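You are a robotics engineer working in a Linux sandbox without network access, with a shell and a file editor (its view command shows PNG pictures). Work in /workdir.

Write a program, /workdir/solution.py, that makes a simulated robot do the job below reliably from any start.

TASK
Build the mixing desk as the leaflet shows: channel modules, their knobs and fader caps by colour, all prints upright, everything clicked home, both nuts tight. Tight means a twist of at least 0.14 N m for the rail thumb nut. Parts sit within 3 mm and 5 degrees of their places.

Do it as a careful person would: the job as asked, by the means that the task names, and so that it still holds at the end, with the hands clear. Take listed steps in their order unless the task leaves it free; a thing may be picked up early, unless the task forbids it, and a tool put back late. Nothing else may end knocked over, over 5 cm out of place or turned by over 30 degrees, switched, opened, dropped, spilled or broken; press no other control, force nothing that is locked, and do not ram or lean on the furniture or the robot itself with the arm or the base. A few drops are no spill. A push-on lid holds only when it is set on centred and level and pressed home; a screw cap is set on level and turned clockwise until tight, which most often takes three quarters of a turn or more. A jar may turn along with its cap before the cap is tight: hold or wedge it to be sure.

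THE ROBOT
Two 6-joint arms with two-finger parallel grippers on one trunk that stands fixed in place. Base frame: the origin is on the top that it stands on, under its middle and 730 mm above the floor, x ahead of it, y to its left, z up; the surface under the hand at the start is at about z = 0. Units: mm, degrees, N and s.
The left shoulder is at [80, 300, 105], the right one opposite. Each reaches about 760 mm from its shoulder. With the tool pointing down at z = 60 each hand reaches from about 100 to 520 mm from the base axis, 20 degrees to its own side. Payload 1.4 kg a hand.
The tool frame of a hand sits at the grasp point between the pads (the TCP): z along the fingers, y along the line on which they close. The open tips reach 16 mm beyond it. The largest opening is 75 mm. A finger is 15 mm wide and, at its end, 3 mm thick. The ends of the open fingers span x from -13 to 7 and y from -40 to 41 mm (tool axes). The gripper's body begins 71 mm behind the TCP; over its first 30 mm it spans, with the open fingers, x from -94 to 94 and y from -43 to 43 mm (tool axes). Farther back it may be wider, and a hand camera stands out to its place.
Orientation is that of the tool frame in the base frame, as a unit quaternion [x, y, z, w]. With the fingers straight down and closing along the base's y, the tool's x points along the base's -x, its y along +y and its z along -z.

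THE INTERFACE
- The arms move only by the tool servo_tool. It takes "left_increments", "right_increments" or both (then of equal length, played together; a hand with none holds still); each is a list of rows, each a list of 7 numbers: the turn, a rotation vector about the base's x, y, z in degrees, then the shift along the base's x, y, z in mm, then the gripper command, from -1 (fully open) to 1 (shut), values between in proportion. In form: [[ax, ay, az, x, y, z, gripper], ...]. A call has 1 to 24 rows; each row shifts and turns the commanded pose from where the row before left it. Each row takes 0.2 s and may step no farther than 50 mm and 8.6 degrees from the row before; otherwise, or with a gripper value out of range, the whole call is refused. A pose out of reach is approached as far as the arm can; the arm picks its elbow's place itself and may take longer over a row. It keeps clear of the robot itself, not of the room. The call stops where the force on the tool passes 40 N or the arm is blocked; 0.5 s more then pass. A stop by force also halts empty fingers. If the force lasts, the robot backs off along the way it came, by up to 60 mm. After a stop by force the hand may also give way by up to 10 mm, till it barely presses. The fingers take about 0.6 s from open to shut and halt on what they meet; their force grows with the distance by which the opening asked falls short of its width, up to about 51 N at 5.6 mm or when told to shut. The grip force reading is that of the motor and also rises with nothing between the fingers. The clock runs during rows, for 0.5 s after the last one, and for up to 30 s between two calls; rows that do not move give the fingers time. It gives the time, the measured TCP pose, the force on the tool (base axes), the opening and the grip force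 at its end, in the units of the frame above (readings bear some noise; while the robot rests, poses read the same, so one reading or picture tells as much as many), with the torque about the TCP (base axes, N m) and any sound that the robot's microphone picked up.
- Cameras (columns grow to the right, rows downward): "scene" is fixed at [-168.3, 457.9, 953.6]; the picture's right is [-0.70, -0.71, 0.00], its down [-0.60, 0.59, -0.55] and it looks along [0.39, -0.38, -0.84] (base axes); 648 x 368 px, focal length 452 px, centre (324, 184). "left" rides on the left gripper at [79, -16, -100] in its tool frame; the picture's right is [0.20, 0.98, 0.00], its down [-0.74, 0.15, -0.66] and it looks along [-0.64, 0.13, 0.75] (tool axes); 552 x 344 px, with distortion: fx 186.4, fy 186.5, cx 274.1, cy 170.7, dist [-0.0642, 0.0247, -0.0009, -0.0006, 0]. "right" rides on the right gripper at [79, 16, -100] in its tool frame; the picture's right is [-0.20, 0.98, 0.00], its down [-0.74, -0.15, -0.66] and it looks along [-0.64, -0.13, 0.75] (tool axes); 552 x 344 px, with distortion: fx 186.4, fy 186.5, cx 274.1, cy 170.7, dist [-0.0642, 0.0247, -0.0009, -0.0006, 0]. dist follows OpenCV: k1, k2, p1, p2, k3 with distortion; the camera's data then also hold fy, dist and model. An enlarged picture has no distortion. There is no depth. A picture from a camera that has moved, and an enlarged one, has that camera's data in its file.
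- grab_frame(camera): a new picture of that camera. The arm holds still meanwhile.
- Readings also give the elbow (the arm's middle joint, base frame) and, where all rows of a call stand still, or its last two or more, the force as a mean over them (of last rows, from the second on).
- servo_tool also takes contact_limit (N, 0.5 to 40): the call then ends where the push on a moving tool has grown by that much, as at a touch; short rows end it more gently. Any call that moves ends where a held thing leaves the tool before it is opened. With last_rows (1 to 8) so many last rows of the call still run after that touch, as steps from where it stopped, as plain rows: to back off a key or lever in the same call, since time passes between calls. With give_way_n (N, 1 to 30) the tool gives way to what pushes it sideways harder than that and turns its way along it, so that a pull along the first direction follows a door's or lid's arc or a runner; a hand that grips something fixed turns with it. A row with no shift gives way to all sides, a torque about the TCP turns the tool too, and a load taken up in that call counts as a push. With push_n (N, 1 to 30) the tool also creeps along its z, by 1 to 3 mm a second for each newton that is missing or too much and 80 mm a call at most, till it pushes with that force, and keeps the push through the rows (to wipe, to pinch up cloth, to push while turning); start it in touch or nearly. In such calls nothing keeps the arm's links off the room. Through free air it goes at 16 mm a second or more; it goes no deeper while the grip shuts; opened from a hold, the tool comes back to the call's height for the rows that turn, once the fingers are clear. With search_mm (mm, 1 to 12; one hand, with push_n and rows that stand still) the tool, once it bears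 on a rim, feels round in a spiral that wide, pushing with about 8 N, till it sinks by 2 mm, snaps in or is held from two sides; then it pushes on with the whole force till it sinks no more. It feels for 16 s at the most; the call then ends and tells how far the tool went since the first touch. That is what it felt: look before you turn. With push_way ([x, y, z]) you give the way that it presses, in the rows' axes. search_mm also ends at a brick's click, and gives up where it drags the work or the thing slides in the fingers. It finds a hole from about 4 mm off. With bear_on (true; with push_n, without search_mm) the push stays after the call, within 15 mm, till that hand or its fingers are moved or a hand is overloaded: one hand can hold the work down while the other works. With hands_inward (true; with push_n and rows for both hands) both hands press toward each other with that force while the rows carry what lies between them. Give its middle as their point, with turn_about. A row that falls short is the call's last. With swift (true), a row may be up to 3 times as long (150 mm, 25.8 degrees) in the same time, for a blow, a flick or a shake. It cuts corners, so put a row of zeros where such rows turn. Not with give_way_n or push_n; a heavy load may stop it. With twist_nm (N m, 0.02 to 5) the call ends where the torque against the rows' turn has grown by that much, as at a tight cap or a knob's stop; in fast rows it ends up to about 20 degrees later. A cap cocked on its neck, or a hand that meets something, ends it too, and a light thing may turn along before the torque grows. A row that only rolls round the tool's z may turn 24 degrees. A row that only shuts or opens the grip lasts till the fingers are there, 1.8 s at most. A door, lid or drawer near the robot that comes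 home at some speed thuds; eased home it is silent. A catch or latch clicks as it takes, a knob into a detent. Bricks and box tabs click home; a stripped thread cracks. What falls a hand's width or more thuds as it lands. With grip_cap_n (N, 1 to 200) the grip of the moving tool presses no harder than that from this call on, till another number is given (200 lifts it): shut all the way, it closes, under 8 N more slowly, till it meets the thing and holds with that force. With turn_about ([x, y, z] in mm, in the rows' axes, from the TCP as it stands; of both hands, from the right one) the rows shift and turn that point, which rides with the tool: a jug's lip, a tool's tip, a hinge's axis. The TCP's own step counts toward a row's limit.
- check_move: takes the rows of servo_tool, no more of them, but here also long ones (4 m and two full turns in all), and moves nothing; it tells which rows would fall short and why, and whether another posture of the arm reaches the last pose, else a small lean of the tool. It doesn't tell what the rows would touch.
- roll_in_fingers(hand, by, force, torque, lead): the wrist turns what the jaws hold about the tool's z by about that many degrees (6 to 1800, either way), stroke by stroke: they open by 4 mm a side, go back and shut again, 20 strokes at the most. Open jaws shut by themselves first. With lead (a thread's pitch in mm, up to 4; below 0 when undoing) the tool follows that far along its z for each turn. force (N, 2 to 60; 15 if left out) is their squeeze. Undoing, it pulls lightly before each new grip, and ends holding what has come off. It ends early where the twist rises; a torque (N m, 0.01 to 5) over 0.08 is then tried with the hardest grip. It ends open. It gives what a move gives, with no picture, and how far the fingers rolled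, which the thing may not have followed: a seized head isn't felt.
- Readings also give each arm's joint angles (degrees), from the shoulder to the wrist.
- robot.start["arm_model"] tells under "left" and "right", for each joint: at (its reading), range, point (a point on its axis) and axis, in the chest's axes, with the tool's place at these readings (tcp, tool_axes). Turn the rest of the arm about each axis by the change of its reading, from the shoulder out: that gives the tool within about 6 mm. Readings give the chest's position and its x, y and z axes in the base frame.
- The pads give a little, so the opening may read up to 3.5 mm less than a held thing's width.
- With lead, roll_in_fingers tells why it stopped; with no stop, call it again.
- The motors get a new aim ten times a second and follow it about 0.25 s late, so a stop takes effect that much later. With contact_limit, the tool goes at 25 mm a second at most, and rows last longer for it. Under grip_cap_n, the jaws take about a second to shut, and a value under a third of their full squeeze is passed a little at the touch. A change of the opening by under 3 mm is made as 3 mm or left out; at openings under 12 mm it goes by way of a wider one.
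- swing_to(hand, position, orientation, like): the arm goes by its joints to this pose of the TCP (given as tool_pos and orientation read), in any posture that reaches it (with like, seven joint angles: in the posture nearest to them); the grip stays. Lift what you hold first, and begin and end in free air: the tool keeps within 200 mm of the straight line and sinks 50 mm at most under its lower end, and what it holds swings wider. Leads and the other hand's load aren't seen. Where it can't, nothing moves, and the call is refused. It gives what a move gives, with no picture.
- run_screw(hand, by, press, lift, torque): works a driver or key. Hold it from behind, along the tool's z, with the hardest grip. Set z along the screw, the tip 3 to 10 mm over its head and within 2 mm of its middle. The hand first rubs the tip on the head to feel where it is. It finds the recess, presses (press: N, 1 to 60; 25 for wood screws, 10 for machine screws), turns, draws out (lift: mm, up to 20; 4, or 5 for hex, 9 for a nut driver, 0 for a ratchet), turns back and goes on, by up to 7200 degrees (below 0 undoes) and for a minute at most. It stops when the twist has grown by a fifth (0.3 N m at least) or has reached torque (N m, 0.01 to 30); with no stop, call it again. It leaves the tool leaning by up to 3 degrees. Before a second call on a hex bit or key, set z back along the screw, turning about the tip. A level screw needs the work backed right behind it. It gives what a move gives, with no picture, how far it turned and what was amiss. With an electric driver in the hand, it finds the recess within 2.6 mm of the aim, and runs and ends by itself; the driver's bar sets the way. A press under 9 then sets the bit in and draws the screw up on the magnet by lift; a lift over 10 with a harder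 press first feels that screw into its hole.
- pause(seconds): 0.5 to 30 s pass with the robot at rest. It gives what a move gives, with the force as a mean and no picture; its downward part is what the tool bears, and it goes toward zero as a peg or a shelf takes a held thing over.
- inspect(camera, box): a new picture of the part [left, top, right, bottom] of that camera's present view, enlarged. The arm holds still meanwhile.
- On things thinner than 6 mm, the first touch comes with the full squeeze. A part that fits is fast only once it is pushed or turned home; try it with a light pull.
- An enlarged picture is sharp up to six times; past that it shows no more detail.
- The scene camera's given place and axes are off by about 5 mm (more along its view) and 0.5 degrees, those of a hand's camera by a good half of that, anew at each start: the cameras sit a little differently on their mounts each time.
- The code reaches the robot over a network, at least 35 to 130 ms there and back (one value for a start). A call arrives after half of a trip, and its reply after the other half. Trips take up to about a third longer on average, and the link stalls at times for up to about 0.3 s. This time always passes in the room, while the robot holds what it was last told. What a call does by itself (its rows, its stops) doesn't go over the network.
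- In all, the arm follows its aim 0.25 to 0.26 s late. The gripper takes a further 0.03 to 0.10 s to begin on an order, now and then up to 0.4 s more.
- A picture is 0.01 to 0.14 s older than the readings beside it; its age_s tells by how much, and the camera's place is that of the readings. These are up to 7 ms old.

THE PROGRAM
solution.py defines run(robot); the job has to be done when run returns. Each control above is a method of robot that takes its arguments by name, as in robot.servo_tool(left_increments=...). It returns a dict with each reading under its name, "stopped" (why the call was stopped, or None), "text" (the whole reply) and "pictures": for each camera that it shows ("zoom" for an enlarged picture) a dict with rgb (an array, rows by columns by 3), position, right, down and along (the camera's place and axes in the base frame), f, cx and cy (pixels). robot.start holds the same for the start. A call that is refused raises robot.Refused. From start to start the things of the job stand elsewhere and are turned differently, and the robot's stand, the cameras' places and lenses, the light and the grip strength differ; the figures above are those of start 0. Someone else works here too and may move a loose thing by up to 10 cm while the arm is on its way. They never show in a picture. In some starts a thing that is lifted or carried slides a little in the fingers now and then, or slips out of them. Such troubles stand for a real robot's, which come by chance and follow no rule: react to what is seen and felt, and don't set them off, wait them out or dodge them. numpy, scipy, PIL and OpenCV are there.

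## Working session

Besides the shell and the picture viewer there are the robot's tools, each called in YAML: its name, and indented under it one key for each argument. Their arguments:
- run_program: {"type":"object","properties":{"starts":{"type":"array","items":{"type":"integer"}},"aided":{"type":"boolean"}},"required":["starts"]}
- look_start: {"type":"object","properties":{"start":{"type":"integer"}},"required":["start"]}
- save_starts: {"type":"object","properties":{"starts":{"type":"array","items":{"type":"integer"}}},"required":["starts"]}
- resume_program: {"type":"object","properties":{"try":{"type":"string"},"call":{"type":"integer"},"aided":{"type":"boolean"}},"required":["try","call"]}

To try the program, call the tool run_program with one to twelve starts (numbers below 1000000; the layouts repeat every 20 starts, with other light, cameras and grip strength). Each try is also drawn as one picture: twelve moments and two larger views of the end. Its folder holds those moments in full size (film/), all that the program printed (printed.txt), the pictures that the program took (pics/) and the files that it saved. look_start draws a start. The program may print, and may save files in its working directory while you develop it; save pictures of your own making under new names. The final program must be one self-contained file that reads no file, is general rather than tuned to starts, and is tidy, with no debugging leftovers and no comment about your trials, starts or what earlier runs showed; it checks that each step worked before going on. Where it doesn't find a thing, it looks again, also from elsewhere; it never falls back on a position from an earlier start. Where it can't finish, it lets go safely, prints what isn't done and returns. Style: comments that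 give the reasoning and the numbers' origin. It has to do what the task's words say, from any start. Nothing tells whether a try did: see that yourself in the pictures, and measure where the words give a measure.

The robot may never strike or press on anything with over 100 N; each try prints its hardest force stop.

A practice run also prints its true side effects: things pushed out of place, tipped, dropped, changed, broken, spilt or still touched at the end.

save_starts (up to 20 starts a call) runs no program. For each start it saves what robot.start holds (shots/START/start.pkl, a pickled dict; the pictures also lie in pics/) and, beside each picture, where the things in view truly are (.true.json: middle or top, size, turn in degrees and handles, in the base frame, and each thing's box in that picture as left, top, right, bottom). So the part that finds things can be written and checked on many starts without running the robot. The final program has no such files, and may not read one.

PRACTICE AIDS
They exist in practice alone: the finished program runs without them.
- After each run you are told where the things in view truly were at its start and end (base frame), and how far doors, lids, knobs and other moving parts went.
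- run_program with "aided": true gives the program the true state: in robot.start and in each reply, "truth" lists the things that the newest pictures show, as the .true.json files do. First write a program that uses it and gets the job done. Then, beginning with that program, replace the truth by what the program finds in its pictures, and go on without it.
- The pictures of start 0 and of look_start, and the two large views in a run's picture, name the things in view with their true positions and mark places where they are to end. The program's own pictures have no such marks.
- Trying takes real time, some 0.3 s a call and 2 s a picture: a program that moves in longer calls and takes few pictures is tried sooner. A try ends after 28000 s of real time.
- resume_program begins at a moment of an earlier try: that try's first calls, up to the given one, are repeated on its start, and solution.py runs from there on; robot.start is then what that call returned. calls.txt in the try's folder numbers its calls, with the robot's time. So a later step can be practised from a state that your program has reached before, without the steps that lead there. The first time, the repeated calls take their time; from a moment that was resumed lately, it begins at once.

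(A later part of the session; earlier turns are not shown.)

```bash
cd /workdir; cat src/55_blobs.py; diff -r bak_031 src
```

```text
# --------------------------------------------------------------------------
# Searching for parts
# --------------------------------------------------------------------------

# middle: a point at the height of the board that lines up with it; way: its long axis.
Blob = namedtuple("Blob", "tone middle way radius")
# One search after another: how far round the likeliest place, and whether it is thorough.
SEARCHES = ((160, False), (160, True), (2000, True))


def blobs(view, wanted, thorough):
    """Patches of paint, then clusters of edges, that no known thing explains.

    wanted tells which points of the table are of interest. A thorough search
    also looks at what lies on top of known things.
    """
    rows, columns = np.indices(view.size[::-1])
    ground = at_height(view.eye, view.rays(np.c_[columns.ravel(), rows.ravel()]), BOARD)
    ground = ground.reshape(view.rgb.shape)
    free, lines = wanted(ground), np.zeros(ground.shape[:2], np.uint8)
    for shape, T in view.blockers:
        if shape is FURNITURE or thorough and shape.marks:
            edges = view.edges(shape, T)
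            half = edges.across[:, ::-1] * (1, -1) * (norm(edges.gain) * edges.length / 2)[:, None]
            ends = np.stack([edges.pixel - half, edges.pixel + half], 1)
            cv2.polylines(lines, np.rint(ends).astype(np.int32), False, 1, 7)
        else:
            # The robot's own parts are modelled more roughly than the kit.
            margin = disc(3 if shape.marks else 9)
            free &= cv2.dilate(view.covered((s, T) for s in shape.solids), margin) == 0
    masks = {tone: mask & free for tone, mask in view.tones.items()}
    change = np.stack([cv2.Sobel(view.rgb, -1, k, 1 - k) / 8 for k in (0, 1)], -1)
    strength = norm(change).max(-1) / (cv2.blur(view.rgb.mean(-1), (7, 7)) + 20)
    masks[None] = (strength > 1.2 * CLEAR_EDGE) & free & (lines == 0)
    found = []
    for tone, mask in masks.items():
        mask = cv2.morphologyEx(mask.view(np.uint8), cv2.MORPH_CLOSE, disc(2 if tone else 4))
        count, labels = cv2.connectedComponents(cv2.morphologyEx(mask, cv2.MORPH_OPEN, disc(1)))
        for label in range(1, count):
            points = ground[labels == label][:, :2].astype(np.float32)
            middle, sides, angle = cv2.minAreaRect(points)
            if len(points) >= 15 and min(sides) > 5 and max(sides) > 9:
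                found.append(Blob(tone, np.r_[middle, BOARD], angle + 90 * (sides[1] > sides[0]),
                                  np.hypot(*sides) / 2))
    return found


def could_be(part, blob):
    """Whether paint and size allow it. Seen from above, a knob shows hardly any paint."""
    size = blob.radius / part.shape.radius
    if blob.tone:
        return blob.tone == part.tone and 0.35 < size < 2.2
    return ((part.tone not in TONES or isinstance(part, Knob))
            and (0.15 if part.long else 0.5) < size < 2.5)


def guesses(part, blob, view, floor, turns):
    """Poses in which the part, in one of these turns from upright, would make that blob."""
    axis = np.ptp(part.shape.corners, axis=0).argmax()
    ray, poses = unit(blob.middle - view.eye), []
    # Only a piece of a long part may have shown.
    slack = max(part.shape.radius - 15 - blob.radius, 0) * part.long
    shifts = np.linspace(-slack, slack, 1 + 2 * int(slack / 20 + 0.7)) * (slack > 6)
    for R, yaw in itertools.product(turns, range(0, 360, 180 if part.long else 30)):
        R = turn(Z, blob.way - 90 * axis + yaw) @ R
        if all(abs(R - seen @ part.same).max((1, 2)).min() > 0.2 for seen in poses):
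            poses.append(R)
    for R, shift in itertools.product(poses, shifts):
        rise = apply(part.lying(R, np.zeros(3)), part.shape.centre)[2]
        # Near the board's edge it may lie on either level.
        for ground in {floor.ground(view.eye + 7 * aside, ray, rise) for aside in (X, Y, -X, -Y)}:
            middle = at_height(view.eye, ray, ground + rise) + shift * turn(Z, blob.way)[:3, 0]
            yield part.lying(R, np.r_[middle[:2], ground])


def best_fit(part, view, poses):
    """Search roughly from each pose, then fit from the four that promise most."""
    spread, rough = leeway(1.5 + 130 / part.shape.radius, 2.5 + part.shape.radius / 16), []
    for T in poses:
        edges, pivot = view.edges(part.shape, T), apply(T, part.shape.centre)
        if len(edges.pixel) >= 12:
            z, share = search(view, edges, pivot, spread)
            promise = (share - 0.2) * edges.weight @ edges.length
            rough.append((promise, nudge(spread @ z, pivot) @ T))
    rough.sort(key=lambda guess: -guess[0])
    fits = [part.marked_down(view, fit([(part.shape, T)], view, spread / 2)) for _, T in rough[:4]]
    return max(fits, key=merit, default=None)


def recognise(view, blob, parts, floor, thorough):
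    """The part that explains the blob best, with its fit. Upright is tried first, then the
    other ways to lie, and for painted parts or in a thorough search also leaning ones.
    A long part cannot lean far, and its outline would not tell by how much."""
    leaning = [turn(axis, angle) for axis in (X, Y) for angle in range(30, 360, 30)
               if blob.tone or thorough]
    stages = (lambda part: part.rests[:part.holder is None], lambda part: part.rests[1:],
              lambda part: leaning if part.shape.radius < 44 else [])
    found = []
    for stage in stages:
        for part in {id(p.shape): p for p in parts[::-1] if could_be(p, blob)}.values():
            best = best_fit(part, view, guesses(part, blob, view, floor, stage(part)))
            if (best and part.credible(view, best, 0.7) and part.wears_its_tone(view, best.T)
                    and weakest_side(view, part.shape, best.T) > 0.42):
                found.append((merit(best), part, best))
        if any(best.score > part.least_score + 0.1 for _, part, best in found):
            break
    return max(found, key=lambda entry: entry[0], default=(0, None, None))[1:]


class Scout(Bench):
    """Finds the loose parts."""

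    def missing(self):
        return [part for part in self.parts if part.T is None]

    def identify(self, arm, view, thorough):
        """Enlarge all that a wide view does not explain and try the missing parts on it.
        Only a thorough search looks on the desk, or for a part outside its holder."""
        def enlarged(point, radius):
            return arm.look(self.things(), point, radius + 15)

        for part in self.missing():
            if part.holder is not None and view.shows_well(place(part.holder)[None] + 20 * Z)[0]:
                zoom = enlarged(apply(part.holder, part.shape.centre), part.shape.radius)
                self.note(arm, part, zoom, fit([(part.shape, part.holder)], zoom, leeway(1, 1.5)),
                          view)
        for blob in blobs(view, self.in_reach, thorough):
            parts = [part for part in self.missing()
                     if could_be(part, blob) and (thorough or part.holder is None)]
            ray = unit(blob.middle - view.eye)
            middle = at_height(view.eye, ray, self.floor.ground(view.eye, ray, 8) + 8)
            if (view.hidden(middle[None])[0] or norm(middle - view.eye) > 450
                    or middle[2] > 0 and not thorough):
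                continue
            picture = view
            part, found = recognise(view, blob, [p for p in parts if p.long], self.floor, thorough)
            short = [p for p in parts if not p.long]
            if short and not part:
                picture = enlarged(middle, max(blob.radius, *(p.shape.radius for p in short)))
                part, found = recognise(picture, blob, short, self.floor, thorough)
            if part:
                self.note(arm, part, picture, found, view)

    def note(self, arm, part, picture, found, view):
        """Take down a part found in a picture, and strike it off the wide view."""
        if part.credible(picture, found, 0.7):
            part.adopt(picture, found, self.floor)
        if part.T is not None and (picture is view or not picture.inside(
                picture.project(apply(part.T, part.shape.corners))).all()):
            self.inspect(arm, part)
        if part.T is not None and self.clashes(part):
            part.forget()
        if part.T is not None:
            view.blockers.append((part.shape, part.T))

    def clashes(self, part):
        """Whether a sighting would put it well inside another thing."""
        points = apply(part.T, part.skin)
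        return any((shape.gaps(apply(inv(T), points)) < -4).mean() > 0.15
                   for shape, T in [(DESK, self.desk), *self.placed(but=part)])

    def survey(self, wanted, centre, size, searches=SEARCHES):
        """Search about a rectangle till the wanted parts are found."""
        def found():
            # A false sighting would keep the true part from being looked for, or hide another.
            for part in self.parts:
                self.confirm(part)
            return set(wanted).isdisjoint(self.missing())

        for margin, thorough in searches:
            for arm, view in self.sweep(centre, size, margin):
                self.identify(arm, view, thorough)
                if set(wanted).isdisjoint(self.missing()) and found():
                    return
            if found():
                return

    def inspect(self, arm, part):
        """Look at a part from where the arm is; forget its place if it is not there."""
        view = arm.look(self.things(but=part), part.middle, part.shape.radius + 12)
        if not part.study(view, self.floor):
            part.forget()
        return part.T is not None

    def confirm(self, part, views=0):
        """Look at a loose part from so many new sides, and on till it is sure."""
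        def elsewhere(q, eyes):
            aside = eyes - part.middle
            apart = [angle_between(aside[:, :2], bearing) for bearing in part.bearings]
            return ((angle_between(aside, Z) - 45) / 12) ** 2 - np.min(apart or [0], 0) / 25

        while part.T is not None and not part.seated and (views > 0 or not part.sure):
            arm, views = self.visit(part.middle, elsewhere, 220, but=part), views - 1
            part.bearings.append(place(arm.camera(arm.q))[:2] - part.middle[:2] if arm else X[:2])
            if arm:
                self.inspect(arm, part)

    def find(self, part):
        """Know where a part is and which way round."""
        self.confirm(part)
        if part.T is None:
            self.survey([part], part.last_seen, (100, 100))
        if part.T is None:
            # It may have been taken for another part of its colour.
            for other in self.parts:
                if other.tone == part.tone and not other.seated:
                    other.forget()
            part.lost += 1
            raise Setback("it is not to be found")
diff -r bak_031/45_parts.py src/45_parts.py
17,23d16
< def heighten(doubt, up, by, accuracy):
<     """The likeliest step, and the covariance left, once a thing is found so much higher."""
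<     row = np.r_[0, 0, 0, up]
<     gain = doubt @ row / (row @ doubt @ row + accuracy ** 2)
<     return gain * by, doubt - np.outer(gain, row @ doubt)
< 
< 
47a41
>     nearer    how much nearer to the camera it is than its outline says, as measured by touch
52c46
<     holder, least_score, long, push, thread, slides = None, 0.62, False, 31, 0, 0
---
>     holder, least_score, long, push, thread, slides, nearer = None, 0.62, False, 31, 0, 0, 0
205a200
>     nearer = 0.7
240c235
<     entry, feet, slip = PLUG_DEPTH, [(0, 0, -PLUG_DEPTH)], 7
---
>     entry, feet, slip, nearer = PLUG_DEPTH, [(0, 0, -PLUG_DEPTH)], 7, 1.5
262c257
<     stands, lean = False, 8
---
>     stands, lean, nearer = False, 8, 1.7
271c266
<     stands, lean = False, 16
---
>     stands, lean, nearer = False, 16, 0.9
diff -r bak_031/70_job.py src/70_job.py
28c28
<     The pictures err by about 0.8 mm, and a hole catches what comes within 1.2 mm.
---
>     The pictures may err by 1.2 mm, and a hole catches what comes about as near.
30c30
<     holes = 0.8 * CHANCE[:, :2]
---
>     holes = 1.2 * CHANCE[:, :2]
35c35
<     odds = np.prod(1 - 0.9 * caught(np.reshape(misses, (-1, 2))), axis=1)
---
>     odds = np.prod(1 - 0.9 * caught(misses), axis=1)
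186,191d185
<     def touched(self, rise, part):
<         """A rim of known height shows the part to be so much higher than it seemed. That tells
<         its distance from the camera, which the pictures leave in doubt."""
<         step, self.doubt = heighten(self.doubt + FIRM ** 2, self.arm.tool[2, :3], rise, 0.6)
<         self.held = nudge(step, apply(self.held, part.shape.centre)) @ self.held
< 
193,194c187,194
<         """Feel the part into its seat; a push fit is then pushed on till it clicks."""
<         rim, misses, jams = place(seat)[2] + part.entry, [], 0
---
>         """Feel the part into its seat; a push fit is then pushed on till it clicks.
> 
>         A picture tells least along its line of sight. A part that seems to have sunk into
>         the rim is nearer to the camera than it seems, so the aim moves on along that line.
>         """
>         arm, mouth = self.arm, at(0, 0, part.entry) @ seat
>         sight = unit(apply(mouth, part.feet).mean(0) - place(arm.camera(arm.q)))
>         aim, misses, heights, jams = part.nearer * sight, np.zeros((0, 3)), [], 0
196c196
<             self.set_on(part, at(likeliest(misses), 0) @ seat)
---
>             self.set_on(part, at(aim) @ at(likeliest((misses - aim)[:, :2]), 0) @ seat)
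201,203c201,202
<             T = self.locate(part)
<             misses.append((place(T) - place(seat))[:2])
<             depth = rim - place(T)[2]
---
>             misses = np.vstack([misses, place(self.locate(part)) - place(mouth)])
>             depth = aim[2] - misses[-1, 2]
210c209,213
<                 self.touched(depth, part)
---
>                 # Chamfers let it sink, so the higher of two touches counts. It is weighed
>                 # against the picture's distance by their variances, 0.4 and 4 mm squared.
>                 heights.append(misses[-1, 2])
>                 aim = sight * ((0.1 * part.nearer + sight[2] * max(heights[-2:]))
>                                / (0.1 + sight[2] ** 2))
213c216
<             self.draw_out(rim + HOVER + 2 - place(self.arm.tool @ self.held)[2])
---
>             self.draw_out(place(mouth)[2] + aim[2] + HOVER + 2 - place(arm.tool @ self.held)[2])
```

```bash
cd /workdir; cat src/45_parts.py; sed -n 1,260p src/70_job.py
```

```text
# --------------------------------------------------------------------------
# The parts
# --------------------------------------------------------------------------

HALF_TURNS = (turn(X, 180), turn(Y, 180), turn(Z, 180))
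# Between two pictures the camera's own pose is off by about DRIFT. Far from the desk,
# where the calibration is less sure, or after a nudge, a part may seem as far as ASTRAY.
DRIFT, ASTRAY = leeway(0.4, 1.0), leeway((2, 2, 5), (7, 7, 2.5))
# How far a part that rests on a known surface may be from its pose in the map.
RESTING = leeway((0.6, 0.6, 3), (2, 2, 1))

Holds = namedtuple("Holds", "T width cost")


def pinching(middle, axis, angle, flip, depth):
    """The tool's pose that shuts along an axis, its fingertips so far past a point."""
    sideways = at(middle) @ nudge(np.r_[swing(Y, axis), 0, 0, 0])
    return sideways @ turn(Y, angle) @ turn(Z, flip) @ at(0, 0, depth - TIP)


class Part:
    """A part of the kit, its seat and what is known of where it is.

    Each kind sets:
    same      turns that leave it as it is
    alike     turns that leave only its body's outline about as it is
    rests     turns from upright into the ways it can lie on a flat top, best first
    carded    whether it plugs in by a card, and so ends just where it should
    stands    whether upright is one of these, or needs a rack or a lucky balance
    lean      how far off a rest it may be let go and still fall into it
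    pinches   where to hold it: the point between the pads, their axis, the width, a cost
    depths    how far the fingertips may pass that point, each with a cost
    entry     the way from where it first meets its seat till it is home
    feet      the points that have to meet their holes
    push      the most force (N) to push it home with, or 0 if it is no push fit
    thread    how much of the entry has to be screwed
    slides    how much of the entry it may slide by itself
    slip      about how far it may sink in the fingers and still be held
    nearer    how much nearer to the camera it is than its outline says, as measured by touch
    """

    same, alike, rests = (HERE,), HALF_TURNS, (HERE,)
    # Push fits take up to 30 N; at 40 N the robot would back off.
    holder, least_score, long, push, thread, slides, nearer = None, 0.62, False, 31, 0, 0, 0
    carded, stands, lean, slip, depths = False, True, 24, 4, ((4, 0), (1.5, 0.5), (-1, 1.5))

    def __init__(self, name, shape, seat, tone="metal"):
        self.name, self.shape, self.seat, self.tone = name, shape, seat, tone
        self.skin = np.vstack([s.skin(4) for s in shape.solids])
        self.T, self.doubt, self.evidence, self.last_seen = None, None, None, np.zeros(3)
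        # While it has not been seen, the arms keep clear of where it is likely to be.
        self.likely = self.holder
        # A nut is seated once it is on its stud, but done only when it is tight.
        self.seated = self.done = False
        # How often it has been put down or sought in vain, and from where it has been seen.
        self.layovers, self.lost, self.bearings = 0, 0, []

    @property
    def middle(self):
        return apply(self.T, self.shape.centre)

    @property
    def goal(self):
        """How far the hand has to be able to take it."""
        return at(0, 0, self.thread + self.slides) @ self.seat

    @property
    def lift(self):
        """How far to raise it, to be clear of its seat or of what it lay on."""
        return self.entry - self.thread - self.slides + 15

    @property
    def flips(self):
        middle = self.shape.centre
        return np.array([at(middle) @ R @ at(-middle) for R in (HERE, *self.alike)])

    def clears(self, hold, opening):
        """The gap between the part and a hand that is open so far."""
        hand = hand_balls(round(opening), 1)
        return (self.shape.gaps(apply(hold, hand[:, :3])) - hand[:, 3] / 2).min()

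    def holds(self):
        """Tool poses in its frame at which only the pads touch it, with widths and costs."""
        holds = []
        for (middle, axis, width, cost), flip, angle, (depth, toll) in itertools.product(
                self.pinches, (0,) if isinstance(self, Round) else (0, 180), range(0, 360, 10),
                self.depths):
            T = pinching(middle, axis, angle, flip, depth)
            if self.clears(T, width + 2) > -0.5:
                holds.append((T, width, cost + toll))
        return Holds(*map(np.array, zip(*holds)))

    def lying(self, R, middle):
        """Its pose when so turned, with its middle above a point of a flat top."""
        T = R @ at(-self.shape.centre)
        return at(middle[:2], middle[2] - apply(T, self.skin)[:, 2].min()) @ T

    def credible(self, view, found, share=0.35):
        """Whether a fit is good, with at least that share of the part's upper half in view."""
        points = apply(found.T, self.skin)
        return (found.score > self.least_score
                and view.shows(points[points[:, 2] > points[:, 2].mean()]).mean() > share)

    def marked_down(self, view, found):
        """The fit with a lower score, by how much of its paint lies outside its outline."""
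        if self.tone not in TONES or found.score < self.least_score:
            return found
        scale = view.focal[0] / norm(apply(found.T, self.shape.centre) - view.eye)
        outside = 1 - view.covered((solid, found.T) for solid in self.shape.solids)
        away = cv2.distanceTransform(outside, cv2.DIST_L2, 3) / scale
        paint = view.tones[self.tone] & (away < 8) & ((away == 0) | (view.taken == 0))
        patches = cv2.connectedComponents(paint.view(np.uint8))[1]
        own = away[np.isin(patches, patches[paint & (away == 0)])]
        return found._replace(score=found.score * (1 - 2 * (own > 1.5).sum() / (len(own) + 1)))

    def wears_its_tone(self, view, T):
        inside = view.covered([(self.shape.solids[0], T)])
        colours = view.rgb[inside > 0]
        shares = {tone: mask.mean() for tone, mask in tones(colours[None]).items()}
        chief = max(shares, key=shares.get)
        if self.tone in shares:
            return chief == self.tone and shares[chief] > 0.03
        around = np.median(view.rgb[cv2.dilate(inside, disc(12)) > inside].max(1))
        grey = np.ptp(colours, axis=1) < 0.28 * colours.max(1)
        black = (colours.max(1) < 0.6 * around).mean()
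        return shares[chief] < 0.2 and (black > 0.15 if self.tone == "black" else
                                        black < 0.3 and grey.mean() > 0.4)

    def suppose(self, T):
        """Begin anew from a rough pose."""
        self.T, self.doubt = T, leeway(5, 4) ** 2
        self.evidence, self.bearings = np.zeros(len(self.flips)), []

    def adopt(self, view, found, floor):
        """Begin anew from a first sighting."""
        self.suppose(found.T)
        self.bearings.append((view.eye - self.middle)[:2])
        # True sightings have a merit of 1.5 to 8 times the radius, shadows far less.
        if not self.study(view, floor) or self.evidence.max() < self.shape.radius:
            self.T = None

    def forget(self, nearby=False):
        if self.T is not None:
            self.last_seen, self.likely, self.T = self.middle, self.T if nearby else None, None

    def study(self, view, floor):
        """Add what a picture tells of its pose and of which way round it is."""
        T, spread = self.T, np.linalg.cholesky(self.doubt + DRIFT ** 2)
        near, far = (fit([(self.shape, T)], view, within) for within in (spread, ASTRAY))
        if far.score > near.score + 0.05:
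            T, spread = far.T, leeway(2, 2)
        first = T @ inv(self.flips[self.evidence.argmax()])
        fits = [self.marked_down(view, self.refit(view, first @ flip, spread, floor))
                for flip in self.flips]
        if not self.credible(view, max(fits, key=merit)):
            return False
        self.evidence += [merit(found) for found in fits]
        best = fits[self.evidence.argmax()]
        self.T, self.doubt = best.T, best.covariance
        return True

    def refit(self, view, T, spread, floor):
        """A picture tells little of a part's distance and lean; that it rests on something
        tells more. Only where that fits worse may it lean on what is not in the map."""
        free = fit([(self.shape, T)], view, spread)
        resting = fit([(self.shape, self.settled(free.T, view.eye, floor))], view, RESTING)
        return resting if merit(resting) > 0.85 * merit(free) else free

    def settled(self, T, eye, floor):
        """The pose that it would sink into while its middle stays on the line of sight."""
        for _ in range(4):
            points, middle = apply(T, self.skin), apply(T, self.shape.centre)
            # The map makes things a little wider than they are.
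            below = np.min([floor.height_at(points + 2 * aside) for aside in (X, Y, -X, -Y)], 0)
            # Each point rises with two leans (by degree) and with the middle.
            rises = np.c_[np.radians(np.cross(points - middle, Z))[:, :2], np.ones(len(points))]
            *leans, rise = linprog(Z, -rises, points[:, 2] - below,
                                   bounds=[(-6, 6), (-6, 6), (None, None)]).x
            shift = at_height(eye, middle - eye, middle[2] + rise) - middle
            T = nudge(np.r_[leans, 0, shift], middle) @ T
        return T

    @property
    def sure(self):
        """Whether it has shown clearly, and its prints and holes have told which way round
        it is by 12 mm of edges. Four further looks have to do in any case."""
        second, best = np.sort(self.evidence)[-2:]
        return best > max(second + 12, 3.5 * self.shape.radius) or len(self.bearings) > 4


class Module(Part):
    # On a flat top it leans on its card; on its side it can be held only ahead of the card.
    rests, stands, lean, long = (HERE, *turn(X, (32.5, -32.5, 90, -90))), False, 16, True
    pinches = [((x, 0, 10), Y, 34.6, abs(x) / 30) for x in (-24, 0, 24)]
    pinches += [((x, 0, 9.85), Z, 19.7, 2) for x in (-50, 51)]
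    carded, entry, feet = True, CARD_DEPTH, [(x, 0, -CARD_DEPTH) for x in (-35, 35)]
    nearer = 0.7


class Rail(Part):
    same, alike, rests = (HERE, turn(Z, 180)), (turn(Y, 90),), (HERE, turn(Y, -90))
    lean, long, depths = 32, True, ((4, 0), (0, 0.3), (-3.5, 1))
    pinches = [((0, y, 10), axis, width, abs(y) / 15)
               for y in (-20, 0, 20) for axis, width in ((X, 18), (Z, 20))]
    entry, feet, push = STUD_HEIGHT - TAB_HEIGHT, [(0, y, 0) for y in (-52, 52)], 0
    # The fingertips may meet the modules before it is quite down.
    slides = 7


class Round(Part):
    same, alike = turn(Z, np.arange(0, 360, 15)), (turn(X, 180),)
    rests, feet = turn(X, (0, 90, 180)), [(0, 0, 0)]


class Knob(Round):
    entry = SHAFT_HEIGHT - KNOB_GAP

    @property
    def pinches(self):
        return [(self.shape.centre, Y, 2 * norm(self.shape.corners[:, :2]).mean(), 0)]


class Nut(Round):
    # It tips over its collar's edge at 40 degrees.
    lean, pinches = 16, [((0, 0, 9.2), Y, 21.8, 0)]
    entry, push, thread = STUD_HEIGHT - TAB_HEIGHT - RAIL_HEIGHT, 0, 6


class Aerial(Round):
    rests, stands, holder = turn(X, (0, 90)), False, at(AERIAL_BLOCK, BLOCK_TOP)
    pinches = [((0, 0, z), Y, 13.9 - z / 15, z / 60) for z in (27, 47, 62)]
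    entry, feet, slip, nearer = PLUG_DEPTH, [(0, 0, -PLUG_DEPTH)], 7, 1.5

    def refit(self, view, T, spread, floor):
        if norm((place(T) - place(self.holder))[:2]) > 12 or angle_between(T[:3, 2], Z) > 15:
            return super().refit(view, T, spread, floor)
        # In its block it stands upright at a known height, which its outline tells poorly.
        found, centre = fit([(self.shape, T)], view, spread), self.shape.centre
        middle = at_height(view.eye, apply(found.T, centre) - view.eye, BLOCK_TOP + centre[2])
        return found._replace(T=fit([(self.shape, at(middle - centre))], view, RESTING).T)


class Cap(Part):
    same, alike = (HERE, turn(Z, 180)), turn(X, (90, 180, 270))
    rests = (HERE, turn(X, 90), turn(Y, 90), turn(X, 180))
    pinches = [((0, 0, 8), Y, 15.6, 0), ((0, 0, 8), X, 23.6, 0.3), ((0, 0, 8), Z, 16, 1)]
    entry, feet = TANG_HEIGHT - CAP_GAP, [(x, 0, 0) for x in (-4, 4)]
    # It clicks at about 10 N; if it is stuck, much more would roll it off its tang.
    push = 17


class Battery(Part):
    rests = (HERE, *turn(Y, (33, -33, 90, -90)), *turn(X, (90, -90, 180)))
    stands, lean, nearer = False, 8, 1.7
    # Lengthwise it leaves only 2.5 mm to each open finger.
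    pinches = [((0, y, 14), X, 33.8, abs(y) / 30) for y in (-14, 0, 14)]
    pinches += [((0, 0, 13), Y, 70, 7)] + [((0, y, 13), Z, 26, 3) for y in (-29, 29)]
    carded, entry, feet = True, CARD_DEPTH, [(0, y, -CARD_DEPTH) for y in (-20, 20)]


class Meter(Part):
    rests = (HERE, *turn(X, (23, -23, 90, -90)), *turn(Y, (90, -90, 180)))
    stands, lean, nearer = False, 16, 0.9
    pinches = [((0, 0, 12), X, 38, 0), ((0, 0, 12), Y, 52, 0.3)]
    carded, entry, feet = True, CARD_DEPTH, [(x, 0, -CARD_DEPTH) for x in (-14, 14)]

    def wears_its_tone(self, view, T):
        # Its face is not black, but tells enough by its print.
        return angle_between(T[:3, 2], view.eye - place(T)) < 70 or super().wears_its_tone(view, T)


def kit():
    """All parts, in the leaflet's order."""
    modules = [Module(f"{c} module", module_shape(c), at(SLOTS[c], 0), c) for c in PAINTS]
    rail = Rail("rail", rail_shape(), at(np.mean(STUDS, 0), TAB_HEIGHT))
    nut = nut_shape()
    nuts = [Nut(f"{side} nut", nut, at(stud, TAB_HEIGHT + RAIL_HEIGHT))
            for side, stud in zip(("left", "right"), STUDS)]
    knobs = [Knob(f"{m.tone} knob", knob_shape((8.9, 8.1), 17, 6.95, PAINTS[m.tone]),
                  m.seat @ at(GAIN_X, 0, MODULE_HEIGHT + KNOB_GAP), m.tone) for m in modules]
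    caps = [Cap(f"{m.tone} fader cap", cap_shape(m.tone),
                m.seat @ at(FADER_X, 0, MODULE_HEIGHT + CAP_GAP), m.tone) for m in modules]
    return [*modules, rail, *nuts, *knobs, *caps,
            Battery("battery", battery_shape(), at(BATTERY_SEAT, 0), "orange"),
            Meter("meter", meter_shape(), at(METER_SLOT, 0), "black"),
            Knob("master knob", master_shape(), at(MASTER_SHAFT, KNOB_GAP)),
            Knob("phones knob", knob_shape((11.8, 10.9), 17, 9.25), at(PHONES_SHAFT, KNOB_GAP),
                 "black"),
            Aerial("aerial", aerial_shape(), at(AERIAL_SOCKET, 0.5), "black")]


# --------------------------------------------------------------------------
# Picking, fitting and putting down
# --------------------------------------------------------------------------

# How far a part may sit off its expected place in the fingers (tool axes): as it is
# taken, and once that has been seen.
SNUG, FIRM = leeway((1, 2, 1), (1, 0.8, 1)), leeway(0.3, 0.15)
# PROBE gets a part past the chamfer of its hole. PULL is well short of the desk's weight.
PROBE, PULL = 12.0, 12.0
# Far from the desk the table may be so much higher than it is reckoned to be.
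UNEVEN = 5.0
# A part is lined up this far above its seat's rim.
HOVER = 3.0
# How often a part is set on before it is put down and taken anew.
TRIES = 8
# The twist (N m) to give a nut. The job asks for 0.14, friction adds up to 0.1 to the
# reading, and the fingers would slip at 0.5. It grows by 0.04 in a step of a stroke.
WRENCH, STROKE_STEP = 0.3, 12
# How often a part is taken up, or the whole table searched for it, before giving up.
GOES, HUNTS = 20, 4


def likeliest(misses):
    """How far off its place in the pictures a hole most likely is, given where it is not.

    The pictures may err by 1.2 mm, and a hole catches what comes about as near.
    """
    holes = 1.2 * CHANCE[:, :2]

    def caught(points):
        return np.exp(-(norm(holes[:, None] - points) / 1.2) ** 2)

    odds = np.prod(1 - 0.9 * caught(misses), axis=1)
    return holes[(odds @ caught(holes)).argmax()]


class Job(Planner):
    """Builds the desk. While a part is held, self.arm is the arm that holds it."""

    def __init__(self, robot):
        super().__init__(robot, kit())
        self.arm = self.width = self.held = self.doubt = self.clicks = self.lifted = None

    def pick(self, part, whim):
        """Look at the part from just above, since it may have been moved, and take it."""
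        for _ in range(3):
            plan, before = self.choose(part, whim), part.T
            arm, tool = plan.arm, plan.tool
            arm.span = open_for(plan.width + plan.room)
            self.go(arm, arm.joints(backed(tool, way_out(part, inv(before) @ tool))))
            if not self.inspect(arm, part):
                raise Setback("it is no longer where it was")
            step = step_of(part.T @ inv(before), part.middle)
            if norm(step[:3]) < 6 and norm(step[3:]) < 9:
                break
        else:
            raise Setback("its place stays unclear")
        tool = part.T @ inv(before) @ tool
        self.reach(arm, tool, way_out(part, inv(part.T) @ tool))
        # The fingers will push the part to their middle and turn it square to them.
        taken = inv(arm.tool) @ part.T
        self.held = plan.skew @ at(0, place(inv(tool) @ part.T)[1] - place(taken)[1], 0) @ taken
        self.arm, self.width, self.clicks, self.lifted = arm, plan.width, arm.clicks, False
        self.doubt = (SNUG * (3 if plan.room else 1)) ** 2
        arm.grip(0)
        self.check_grip()
        self.lifted = True
        arm.lower(-part.lift)
        self.look_at_load(part)
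        return plan.direct

    def reach(self, arm, tool, distance):
        """Come in along the fingers, lined up before their tips pass the part."""
        arm.settle(backed(tool, distance - 3), 2.0)
        arm.glide(backed(tool, UNEVEN))
        arm.settle(tool, 1.2)

    def check_grip(self):
        # The pads give, so that the opening reads up to 3.5 mm less than the width.
        if not -4 < self.arm.opening - self.width < 2.5:
            raise Setback("it is not between the fingers as it should be")

    def fit_load(self, part, view):
        """Fits of the held part: about where it was in the fingers, and as if it had slid.

        A picture cannot tell a slide along its line of sight from a small part's blur,
        so slides are taken to go mostly downwards, and to stay between the pads.
        """
        self.check_grip()
        tool, aside = self.arm.tool, part.shape.radius / 10
        axes = np.kron(np.eye(2), tool[:3, :3])
        down = part.slip * np.r_[0, 0, 0, tool[2, :3] * (X + Z)]
        sliding = leeway((2, 10, 2), (aside, 0.8, aside)) ** 2 + np.outer(down, down)
        fits = [fit([(part.shape, tool @ self.held)], view, axes @ np.linalg.cholesky(doubt))
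                for doubt in (self.doubt + FIRM ** 2, sliding)]
        return [found._replace(T=inv(tool) @ found.T, covariance=axes.T @ found.covariance @ axes)
                for found in fits]

    def look_at_load(self, part):
        """See from close by how the part sits in the fingers."""
        arm = self.arm
        view = arm.look(self.things(but=part), apply(arm.tool @ self.held, part.shape.centre),
                        part.shape.radius + 15)
        firm, slid = self.fit_load(part, view)
        found = slid if slid.score > firm.score + 0.1 and merit(slid) > merit(firm) else firm
        if found.score < part.least_score - 0.15:
            raise Setback("it is not to be seen between the fingers")
        self.held, self.doubt = found.T, found.covariance
        arm.load = balls(apply(self.held, part.skin[::3]), 2)

    def look_at_desk(self, arm, view):
        """Fit the desk. Where it shows poorly, the calibration has to do."""
        near, far = (self.fit_desk(view, spread) for spread in (arm.spread(), leeway(1.5, 5)))
        desk = far if far.score > max(near.score + 0.05, 0.6) else near
        if desk.score > 0.4:
            return desk
        # Chance alone meets up to a third of the edges.
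        if desk.score < 0.33 and desk.length > 600:
            raise Setback("the desk is not where it was")
        return desk._replace(T=HERE, information=np.zeros((6, 6)))

    def locate(self, part):
        """Where the held part is on the desk. The picture that shows the desk is too coarse
        for a knob or cap over its own colour, so it is only asked whether the part has slid."""
        arm = self.arm
        view = arm.look([], apply(arm.tool @ self.held, part.shape.centre), 75)
        firm, slid = self.fit_load(part, view)
        if firm.score < max(slid.score - 0.08, part.least_score - 0.15):
            self.look_at_load(part)
        part.T = arm.tool @ self.held
        arm.anchor(view, self.look_at_desk(arm, view))
        return arm.tool @ self.held

    def set_on(self, part, seat):
        """Line the part up above a seat by pictures, then move it just past the rim.

        Each move errs by about 0.6 mm and the seats forgive about 1.4 mm, so
        there is no use in lining up more finely than to a millimetre.
        """
        above = at(0, 0, part.entry + HOVER) @ seat
        for round_ in range(8):
            T = self.locate(part)
            if self.arm.force[2] > 2 * TOUCH:
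                raise Setback("it meets something above its seat")
            off = apply(T, part.feet) - apply(above, part.feet)
            if (norm(off[:, :2]).max() < 0.9 + 0.05 * round_ and abs(off[:, 2] - 1).max() < 3
                    and angle_between(T[:3, 2], Z) < 1.5):
                break
            self.arm.glide(above @ inv(self.held), gain=0.9)
        self.arm.glide(at(0, 0, -HOVER - 2) @ above @ inv(self.held), gain=0.9)

    @property
    def clicked(self):
        return self.arm.clicks > self.clicks

    def touch(self, limit=TOUCH):
        """Go down in short steps till the part pushes back."""
        for _ in range(50):
            if self.clicked or self.arm.force[2] > limit:
                break
            self.arm.lower(min(1.5 + (limit - self.arm.force[2]) / 4, 5))

    def press(self, part, limit):
        """Press straight down over its feet, harder step by step, till it clicks. Friction
        may swallow a good deal of the force asked for, so it is the reading that counts."""
        asked = max(self.arm.force[2], TOUCH)
        while not self.clicked and self.arm.force[2] < limit - 1.5 and asked < 1.5 * limit + 6:
            asked += np.clip(limit + 1 - self.arm.force[2], 2.5, 5)
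            self.arm.bear(asked, apply(self.held, part.feet).mean(0))

    def draw_out(self, by):
        """Lift the part off or out of its seat, without pulling the desk along."""
        arm, goal = self.arm, at(0, 0, by) @ self.arm.tool
        arm.relax()
        for _ in range(int(by / 3) + 3):
            left = place(goal)[2] - place(arm.tool)[2]
            if left < 1.5:
                break
            arm.lower(-min(left, 6))
            if arm.force[2] < -PULL:
                arm.relax()
                raise Setback("it is stuck")

    def insert(self, part, seat):
        """Feel the part into its seat; a push fit is then pushed on till it clicks.

        A picture tells least along its line of sight. A part that seems to have sunk into
        the rim is nearer to the camera than it seems, so the aim moves on along that line.
        """
        arm, mouth = self.arm, at(0, 0, part.entry) @ seat
        sight = unit(apply(mouth, part.feet).mean(0) - place(arm.camera(arm.q)))
        aim, misses, heights, jams = part.nearer * sight, np.zeros((0, 3)), [], 0
        while len(misses) < TRIES and jams < 2:
            self.set_on(part, at(aim) @ at(likeliest((misses - aim)[:, :2]), 0) @ seat)
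            self.touch()
            self.press(part, min(PROBE, part.push))
            if self.clicked:
                return
            misses = np.vstack([misses, place(self.locate(part)) - place(mouth)])
            depth = aim[2] - misses[-1, 2]
            # On the rim it may seem up to 4 mm deep, by its chamfer and the picture's error.
            if depth > min(0.4 * (part.entry - part.thread), 4.5):
                self.press(part, part.push)
                if self.clicked or not part.push:
                    return
            if depth < 0.55 * part.entry:
                # Chamfers let it sink, so the higher of two touches counts. It is weighed
                # against the picture's distance by their variances, 0.4 and 4 mm squared.
                heights.append(misses[-1, 2])
                aim = sight * ((0.1 * part.nearer + sight[2] * max(heights[-2:]))
                               / (0.1 + sight[2] ** 2))
            else:
                jams += 1
            self.draw_out(place(mouth)[2] + aim[2] + HOVER + 2 - place(arm.tool @ self.held)[2])
        raise Setback("it does not go in")

    def let_go(self, part):
        """Open and draw back along the fingers."""
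        arm, part.T = self.arm, self.arm.tool @ self.held
        self.arm, arm.load = None, arm.load[:0]
        arm.grip(open_for(self.width))
        arm.glide(backed(arm.tool, way_out(part, inv(self.held))))

    def find_on_desk(self, arm, part):
        """Fit a part that should be in its seat, against the desk in the same picture."""
        view = arm.look([], part.middle, 75)
        desk = self.look_at_desk(arm, view)
        others = [(shape, desk.T @ T) for shape, T in self.things(but=part)]
        found = fit([(part.shape, desk.T @ part.T)], view.behind(others), leeway(2, 1.5))
        arm.anchor(view, desk)
        return found._replace(T=inv(desk.T) @ found.T)

    def near_seat(self, arm, part, rise=0):
        """Whether a picture shows it in its seat as the job asks, or up to a rise above it."""
        found = self.find_on_desk(arm, part)
        off = apply(found.T, part.shape.centre) - apply(part.seat, part.shape.centre)
        return (found.score > part.least_score - 0.15 and norm(off[:2]) < 2.5
                and -3 < off[2] < 2 + rise and angle_between(found.T[:3, 2], Z) < 5)

    def seat(self, part, tool):
        arm, seat = self.arm, part.seat @ inv(part.goal) @ tool @ self.held
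        self.go(arm, arm.joints(at(0, 0, part.lift - 3) @ tool), but=part)
        try:
            self.insert(part, seat)
        finally:
            # Only the click tells that a push fit is home; no picture is fine enough.
            part.seated = part.done = bool(part.push) and self.clicked
        arm.relax()
        self.let_go(part)
        part.T = at(0, 0, part.thread) @ seat
        if not (part.done or self.near_seat(arm, part, part.thread)):
            raise Setback("it does not sit in its seat")
        part.seated, part.done = True, not part.thread

    def put_down(self, part, tool):
        arm = self.arm
        self.go(arm, arm.joints(at(0, 0, part.lift) @ tool), but=part)
        arm.glide(at(0, 0, UNEVEN) @ tool)
```

```bash
cd /workdir; sed -n 260,440p src/70_job.py; cat dev/load.py; cat /tmp/sm.py; grep -n "cast" src/*.py
```

```text
        arm.glide(at(0, 0, UNEVEN) @ tool)
        self.touch(TOUCH - 2)
        arm.relax()
        arm.lower(-1)
        self.let_go(part)
        part.forget(nearby=True)
        part.layovers += 1

    def carry(self, part, direct, whim=0):
        """Take the held part to its seat, or to a place where it can be held better."""
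        arm, hold = self.arm, inv(self.held)
        cost, tools = self.seating(arm, self.room(arm, but=part), part,
                                   Holds(hold[None], np.array([self.width]), None), reserve=0)
        if not (direct and np.isfinite(cost[0])):
            detour = self.layover(arm, part, hold, self.width, *self.outlook(part, 0))
            if detour.cost < cost[0] + whim:
                return self.put_down(part, detour.tool)
        if not np.isfinite(cost[0] + whim):
            raise Setback("there is no place to take it to")
        self.seat(part, tools[0])

    # The nuts

    def stroke(self, part):
        """The arm and the tool's poses for the longest easy clockwise turn of a nut."""
        holds = part.holds.T[part.holds.cost == 0]
        # Held at this height, the pads are on the knurl all the way down the thread.
        turns = turn(Z, np.arange(0, -360, -STROKE_STEP))
        tools = at(0, 0, 2.5) @ part.seat @ turns @ holds[:, None]
        offers = []
        for arm in self.arms:
            cost = self.posture_cost(arm, tools)
            able = np.isfinite(cost)
            cost[able] += self.crowding(arm, self.room(arm, but=part), tools[able],
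                                        np.full(able.sum(), part.holds.width[0]))
            way_in = self.posture_cost(arm, backed(tools, BACK))
            for hold, first in np.argwhere(np.isfinite(way_in)):
                run = np.roll(np.arange(cost.shape[1]), -first)
                run = run[:np.argmin(np.r_[cost[hold, run] < 4, False])]
                if len(run) > 3:
                    offers.append((len(run) - 2 * cost[hold, run].mean(), arm, tools[hold, run]))
        if not offers:
            raise Setback("no hand can turn it")
        return max(offers, key=lambda offer: offer[0])[1:]

    def wind(self, arm, path):
        """Turn through joint angles; from where the twist rises go on in short steps, reading
        it at rest. Returns whether it has reached WRENCH."""
        with contextlib.suppress(Setback):
            arm.play(path, swift=True, twist_nm=0.15)
        left = path[np.argmin(norm(path - arm.q)) + 1:]
        for q in left:
            if arm.torque[2] > WRENCH or norm(arm.force) > 20:
                break
            arm.play([q], rest=3, swift=True)
        return arm.torque[2] > WRENCH

    def tighten(self, part):
        """Run a nut down its thread stroke by stroke, till it is tight on the rail."""
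        arm, tools = self.stroke(part)
        opening = open_for(part.holds.width[0])
        arm.span = opening
        self.go(arm, arm.joints(backed(tools[0], BACK)))
        if not self.near_seat(arm, part, part.thread):
            part.seated = False
            raise Setback("it is not on its stud")
        self.reach(arm, tools[0], BACK)
        # Sinking by more than the pitch gives a light push, so that the thread takes.
        sunk = tools.copy()
        sunk[:, 2, 3] -= np.linspace(1, 2.5, len(tools))
        forth, back = arm.joints(sunk), arm.joints(tools[::-1])
        # The stop on twist goes by the first row's turn, which must not be a stray one.
        arm.play(back[-1:])
        tight = False
        # The thread is some seven turns long.
        for _ in range(10 * 360 // (STROKE_STEP * (len(tools) - 1))):
            arm.grip(0)
            tight = arm.opening > 15 and self.wind(arm, forth)
            arm.grip(opening)
            arm.play(back[np.argmin(norm(back - arm.q)):], swift=True)
            if tight:
                break
        arm.glide(backed(tools[0], BACK))
        part.T = part.seat if tight else part.T
        part.done = tight and self.near_seat(arm, part)
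        if not part.done:
            raise Setback("it does not come tight on the rail")

    # The whole job

    def rescue(self, part):
        """Get rid of what is held without dropping it: on a free spot if the arm can get
        there, else where it is."""
        arm = self.arm
        if arm.opening > 4 and self.lifted and not part.seated:
            with contextlib.suppress(Setback):
                self.draw_out(place(part.goal)[2] + part.lift - place(arm.tool @ self.held)[2])
                return self.carry(part, False, np.inf)
        stranded = self.arm and arm.opening > 4 and not part.seated
        with contextlib.suppress(Setback):
            if stranded:
                self.touch(TOUCH - 2)
        with contextlib.suppress(Setback):
            if self.arm:
                arm.relax()
                self.let_go(part)
        self.arm, arm.load = None, arm.load[:0]
        if stranded:
            part.suppose(part.T)
        elif not part.seated:
            part.forget()

    def recover(self, part):
        """After a setback: empty the hand, draw it back, and look whether the desk is still
        in its place."""
        if self.arm:
            self.rescue(part)
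        elif not part.seated:
            part.forget(nearby=True)
        for arm in self.arms:
            if not self.parked(arm) and place(arm.tool)[2] < 60:
                with contextlib.suppress(Setback):
                    arm.grip(max(arm.span, arm.opening + 6))
                    arm.glide(backed(arm.tool, 20))
        self.check_desk()

    def fit_part(self, part, whim):
        """One go at a part."""
        if not part.seated:
            self.find(part)
            if whim:
                # What seems to be in the way may have been moved, or misread.
                for near in [p for p in self.parts if p.T is not None and not p.seated
                             and norm(p.middle - part.middle) < 80]:
                    self.confirm(near, 1)
                self.find(part)
            self.carry(part, self.pick(part, whim))
        if part.seated and not part.done:
            self.tighten(part)

    def build(self):
        self.find_desk()
        for arm in self.arms:
            self.calibrate(arm)
        self.survey(self.parts, np.zeros(3), (300, 600), SEARCHES[:2])
        self.assemble()

    def assemble(self):
        for part in self.parts:
            setbacks = 0
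            for _ in range(GOES):
                if part.done or part.lost == HUNTS:
                    break
                try:
                    self.fit_part(part, 0.7 * max(setbacks - 1, 0))
                # A ValueError comes of a fit with too few edges to go by.
                except (Setback, ValueError) as why:
                    print(f"{part.name}: {why}")
                    setbacks += 1
                    self.recover(part)
            if not part.done:
                raise Setback(f"the {part.name} could not be fitted")
            self.furnish()


def run(robot):
    job = Job(robot)
    try:
        job.build()
    except Setback as why:
        print(f"Giving up: {why}")
    for arm in job.arms:
        with contextlib.suppress(Setback):
            job.park(arm)
    left = [part.name for part in job.parts if not part.done]
    print(f"Not done: {', '.join(left)}" if left else "The desk is built.")
from core import *
def numbers(run): return sorted(int(os.path.basename(f)[:4]) for f in glob.glob(f'/workdir/runs/{run}/v/*.pkl'))
def load(run,n,blockers=()):
    d=pickle.load(open(f'/workdir/runs/{run}/v/{n:04d}.pkl','rb'))
    if 'png' in d: im=cv2.imdecode(d['png'],1)
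    else: im=cv2.imread([x for x in sorted(glob.glob(f'/workdir/runs/{run}/pics/*.png')) if '/000_' not in x][numbers(run).index(n)])
    p=dict(d['pic'],rgb=im[...,::-1]);v=View(p,d['T'],[*blockers,(UPPER_ARM,d['frames'][1]),(hand_shape(round(d['opening']+1)),d['frames'][5])]);v.rgb/=d.get('cast',1);v.d=d;v.n=n;v.picture=p;return v
def bench(run,parts=()):
    s=int(run.split('start')[1])
    class Rb: start=pickle.load(open(f'/workdir/shots/{s%20}/start.pkl','rb'))
    b=Planner(Rb,list(parts))
    for n in numbers(run):
        d=pickle.load(open(f'/workdir/runs/{run}/v/{n:04d}.pkl','rb'));a=b.arms[d['arm']=='right'];a.errors,a.stand,a.mount=d['errors'],d['stand'],d['mount'];a.cast=d.get('cast',np.ones(3))
    b.furnish();return b
def show_blobs(v,B,sc=1):
    im=draw(v,[],sc)
    for bl in B:
        u=v.project(bl.middle)*sc;r=bl.radius*v.focal[0]/((bl.middle-v.eye)@v.T[:3,2])*sc
        cv2.circle(im,u.astype(int),int(r),{'red':(0,0,255),'green':(0,255,0),'blue':(255,0,0),'yellow':(0,255,255),'orange':(0,128,255),None:(255,0,255)}[bl.tone],1)
    return im
def job_at(run,n):
    d=pickle.load(open(f'/workdir/runs/{run}/s/{n:04d}.pkl','rb'))
    class Rb: Refused=KeyError;start=pickle.load(open(f"/workdir/shots/{int(run.split('start')[1])%20}/start.pkl",'rb'))
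    job=Job(Rb)
    for a,x in zip(job.arms,d['arms']): a.__dict__.update(x)
    for p,x in zip(job.parts,d['parts']): p.__dict__.update(x)
    job.__dict__.update(d['job']);job.arm=d['arm'] and job.arms[d['arm']=='right'];job.furnish();return job
def named(job,name): return [p for p in job.parts if p.name==name][0]
import sys;sys.path.insert(0,'/workdir/dev')
from load import *
run='029_start100'
b=bench(run,kit())
ns=numbers(run);print(ns)
for n in ns[-6:]:
    v=load(run,n,b.things())
    if v.focal[0]>200: continue
    for th in (False,True):
        B=blobs(v,b.in_reach,th)
        for bl in B[:4]:
            p,f=recognise(v,bl,[p for p in b.parts if could_be(p,bl)],b.floor,th)
            print(n,th,bl.tone,p and p.name,f and round(f.score,2))
    break
src/30_vision.py:203:    return np.diag(np.r_[np.broadcast_to(turn, 3), np.broadcast_to(shift, 3)].astype(float))
src/40_arm.py:125:        self.lens, self.cast = robot.start["pictures"][name], np.ones(3)
src/40_arm.py:230:        view.rgb /= self.cast
src/50_bench.py:8:# The desk's dark grey top shows each camera's colour cast.
src/50_bench.py:219:                arm.cast = tint / tint.mean()
```

```bash
cd /workdir; cat tools/pp.py; cat tools/ed.py; ls runs/031_start149/pics | sed -n 1,12p; cat runs/031_start149/printed.txt; cat runs/031_start149/pics/894*.json; sed -n 195,254p src/50_bench.py
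```

```text
"""pp.py RUN from to [step]: the program's pictures by number"""
import glob,cv2,numpy as np,sys
run,a,b=sys.argv[1],int(sys.argv[2]),int(sys.argv[3]);st=int(sys.argv[4]) if len(sys.argv)>4 else 1
num=lambda f:int(f.split('/')[-1].split('_')[0])
fs=[f for f in sorted(glob.glob(f'/workdir/runs/{run}/pics/*.png'),key=num) if a<=num(f)<=b][::st]
W=4 if len(fs)<=16 else 5;w=1840//W;h=w*344//552;ims=[]
for f in fs:
    im=cv2.resize(cv2.imread(f),(w,h),interpolation=cv2.INTER_AREA);cv2.putText(im,str(num(f)),(5,20),0,0.6,(0,0,255),2);ims.append(im)
while len(ims)%W: ims.append(ims[0]*0)
cv2.imwrite('/workdir/view/a.png',np.vstack([np.hstack(ims[i:i+W]) for i in range(0,len(ims),W)]));print(len(fs))
def sub(f,*pairs):
    f='/workdir/src/'+f if '/' not in f else f
    s=open(f).read()
    for a,b in pairs:
        assert a in s,(f,a);s=s.replace(a,b)
    open(f,'w').write(s)
def between(f,a,b,new):
    f='/workdir/src/'+f if '/' not in f else f
    s=open(f).read();i=s.index(a);j=s.index(b,i+1) if b else len(s);open(f,'w').write(s[:i]+new+s[j:])
000_left.json
000_left.png
000_right.json
000_right.png
000_scene.json
000_scene.png
005_left.json
005_left.png
010_zoom.json
010_zoom.png
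014_zoom.json
014_zoom.png
battery: it is not to be found
The desk is built.
{"position": [206.4, -187.5, 279.5], "right": [-0.4741, -0.8787, -0.0563], "down": [-0.8666, 0.4542, 0.2068], "along": [-0.1561, 0.1469, -0.9767], "f": 186.4, "cx": 274.1, "cy": 170.7, "fy": 186.5, "dist": [-0.0642, 0.0247, -0.0009, -0.0006, 0], "model": "radial", "age_s": 0.04}
    def calibrate(self, arm):
        """Look at the desk in postures that differ as much as they can."""
        def novelty(q, eyes):
            apart = [norm((q - known) / (40, 25, 25, 25, 20, 60)) for known, *_ in arm.sightings]
            return self.chance.uniform(0, 1, len(q)) - 1.5 * np.min(apart or [0], 0)

        greys = []
        for _ in range(16):
            _, q = self.viewpoint(arm, np.zeros(3), novelty, 260)
            if q is None or not self.attempt(arm, q):
                continue
            view = arm.look(self.placed(), np.zeros(3), 150)
            desk = (fit([(DESK, HERE)], view, arm.spread(), np.zeros(3)) if arm.sightings
                    else spot_desk(view, 0))
            # Enlarged, the bare desk shows over 0.8 of its edges, and a false fit under 0.7.
            if arm.sightings and not good_desk(desk, 0.74):
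                desk = spot_desk(view, 0)
            if good_desk(desk, 0.74):
                # Once more from close by, so that the first guess does not pull on it.
                arm.learn(view, fit([(DESK, desk.T)], view, leeway(1, 3), np.zeros(3), False))
                greys.append(np.median(view.paint(apply(desk.T, DESK_TOP)), 0))
            if len(arm.sightings) >= 8:
                tint = np.median(unit(np.array(greys) / DESK_GREY), 0)
                arm.cast = tint / tint.mean()
                return self.furnish()
        raise Setback(f"the {arm.name} arm could not be calibrated")

    def fit_desk(self, view, spread, guess=HERE):
        """Fit the desk with the parts whose cards have clicked into it. The pose returned is
        the move by which they seem to lie off their places."""
        items, others = [(DESK, guess @ self.desk)], []
        for part in self.parts:
            if part.done and part.carded:
                items.append((part.shape, guess @ part.seat))
            elif part.T is not None:
                others.append((part.shape, guess @ part.T if part.seated else part.T))
        found = fit(items, view.behind(others), spread, np.zeros(3))
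        return found._replace(T=found.T @ inv(self.desk))

    def check_desk(self):
        """See whether the desk has been shifted, by up to 12 cm, and take its seats along."""
        middle = place(self.desk)
        arm = self.visit(middle, lambda q, eyes: 0, 260)
        if not arm:
            return
        view, spread = arm.look([], middle, 200), leeway((0.5, 0.5, 5), (10, 10, 2))
        found = self.fit_desk(view, spread)
        if not good_desk(found, 0.7):
            shifts = 24.0 * np.mgrid[-5:6, -5:6, :1].reshape(3, -1).T
            found = max((self.fit_desk(view, spread, at(s)) for s in shifts), key=merit)
        found = self.fit_desk(view, leeway(1, 4), found.T)
        step = step_of(found.T, middle) * (0, 0, 1, 1, 1, 0)
        # Anything less may as well be the calibration's error.
        if good_desk(found) and (norm(step[3:]) > 3 or abs(step[2]) > 0.7):
            move = nudge(step, middle)
            self.desk = move @ self.desk
            for part in self.parts:
                part.seat, part.T = move @ part.seat, move @ part.T if part.seated else part.T
            self.furnish()
```

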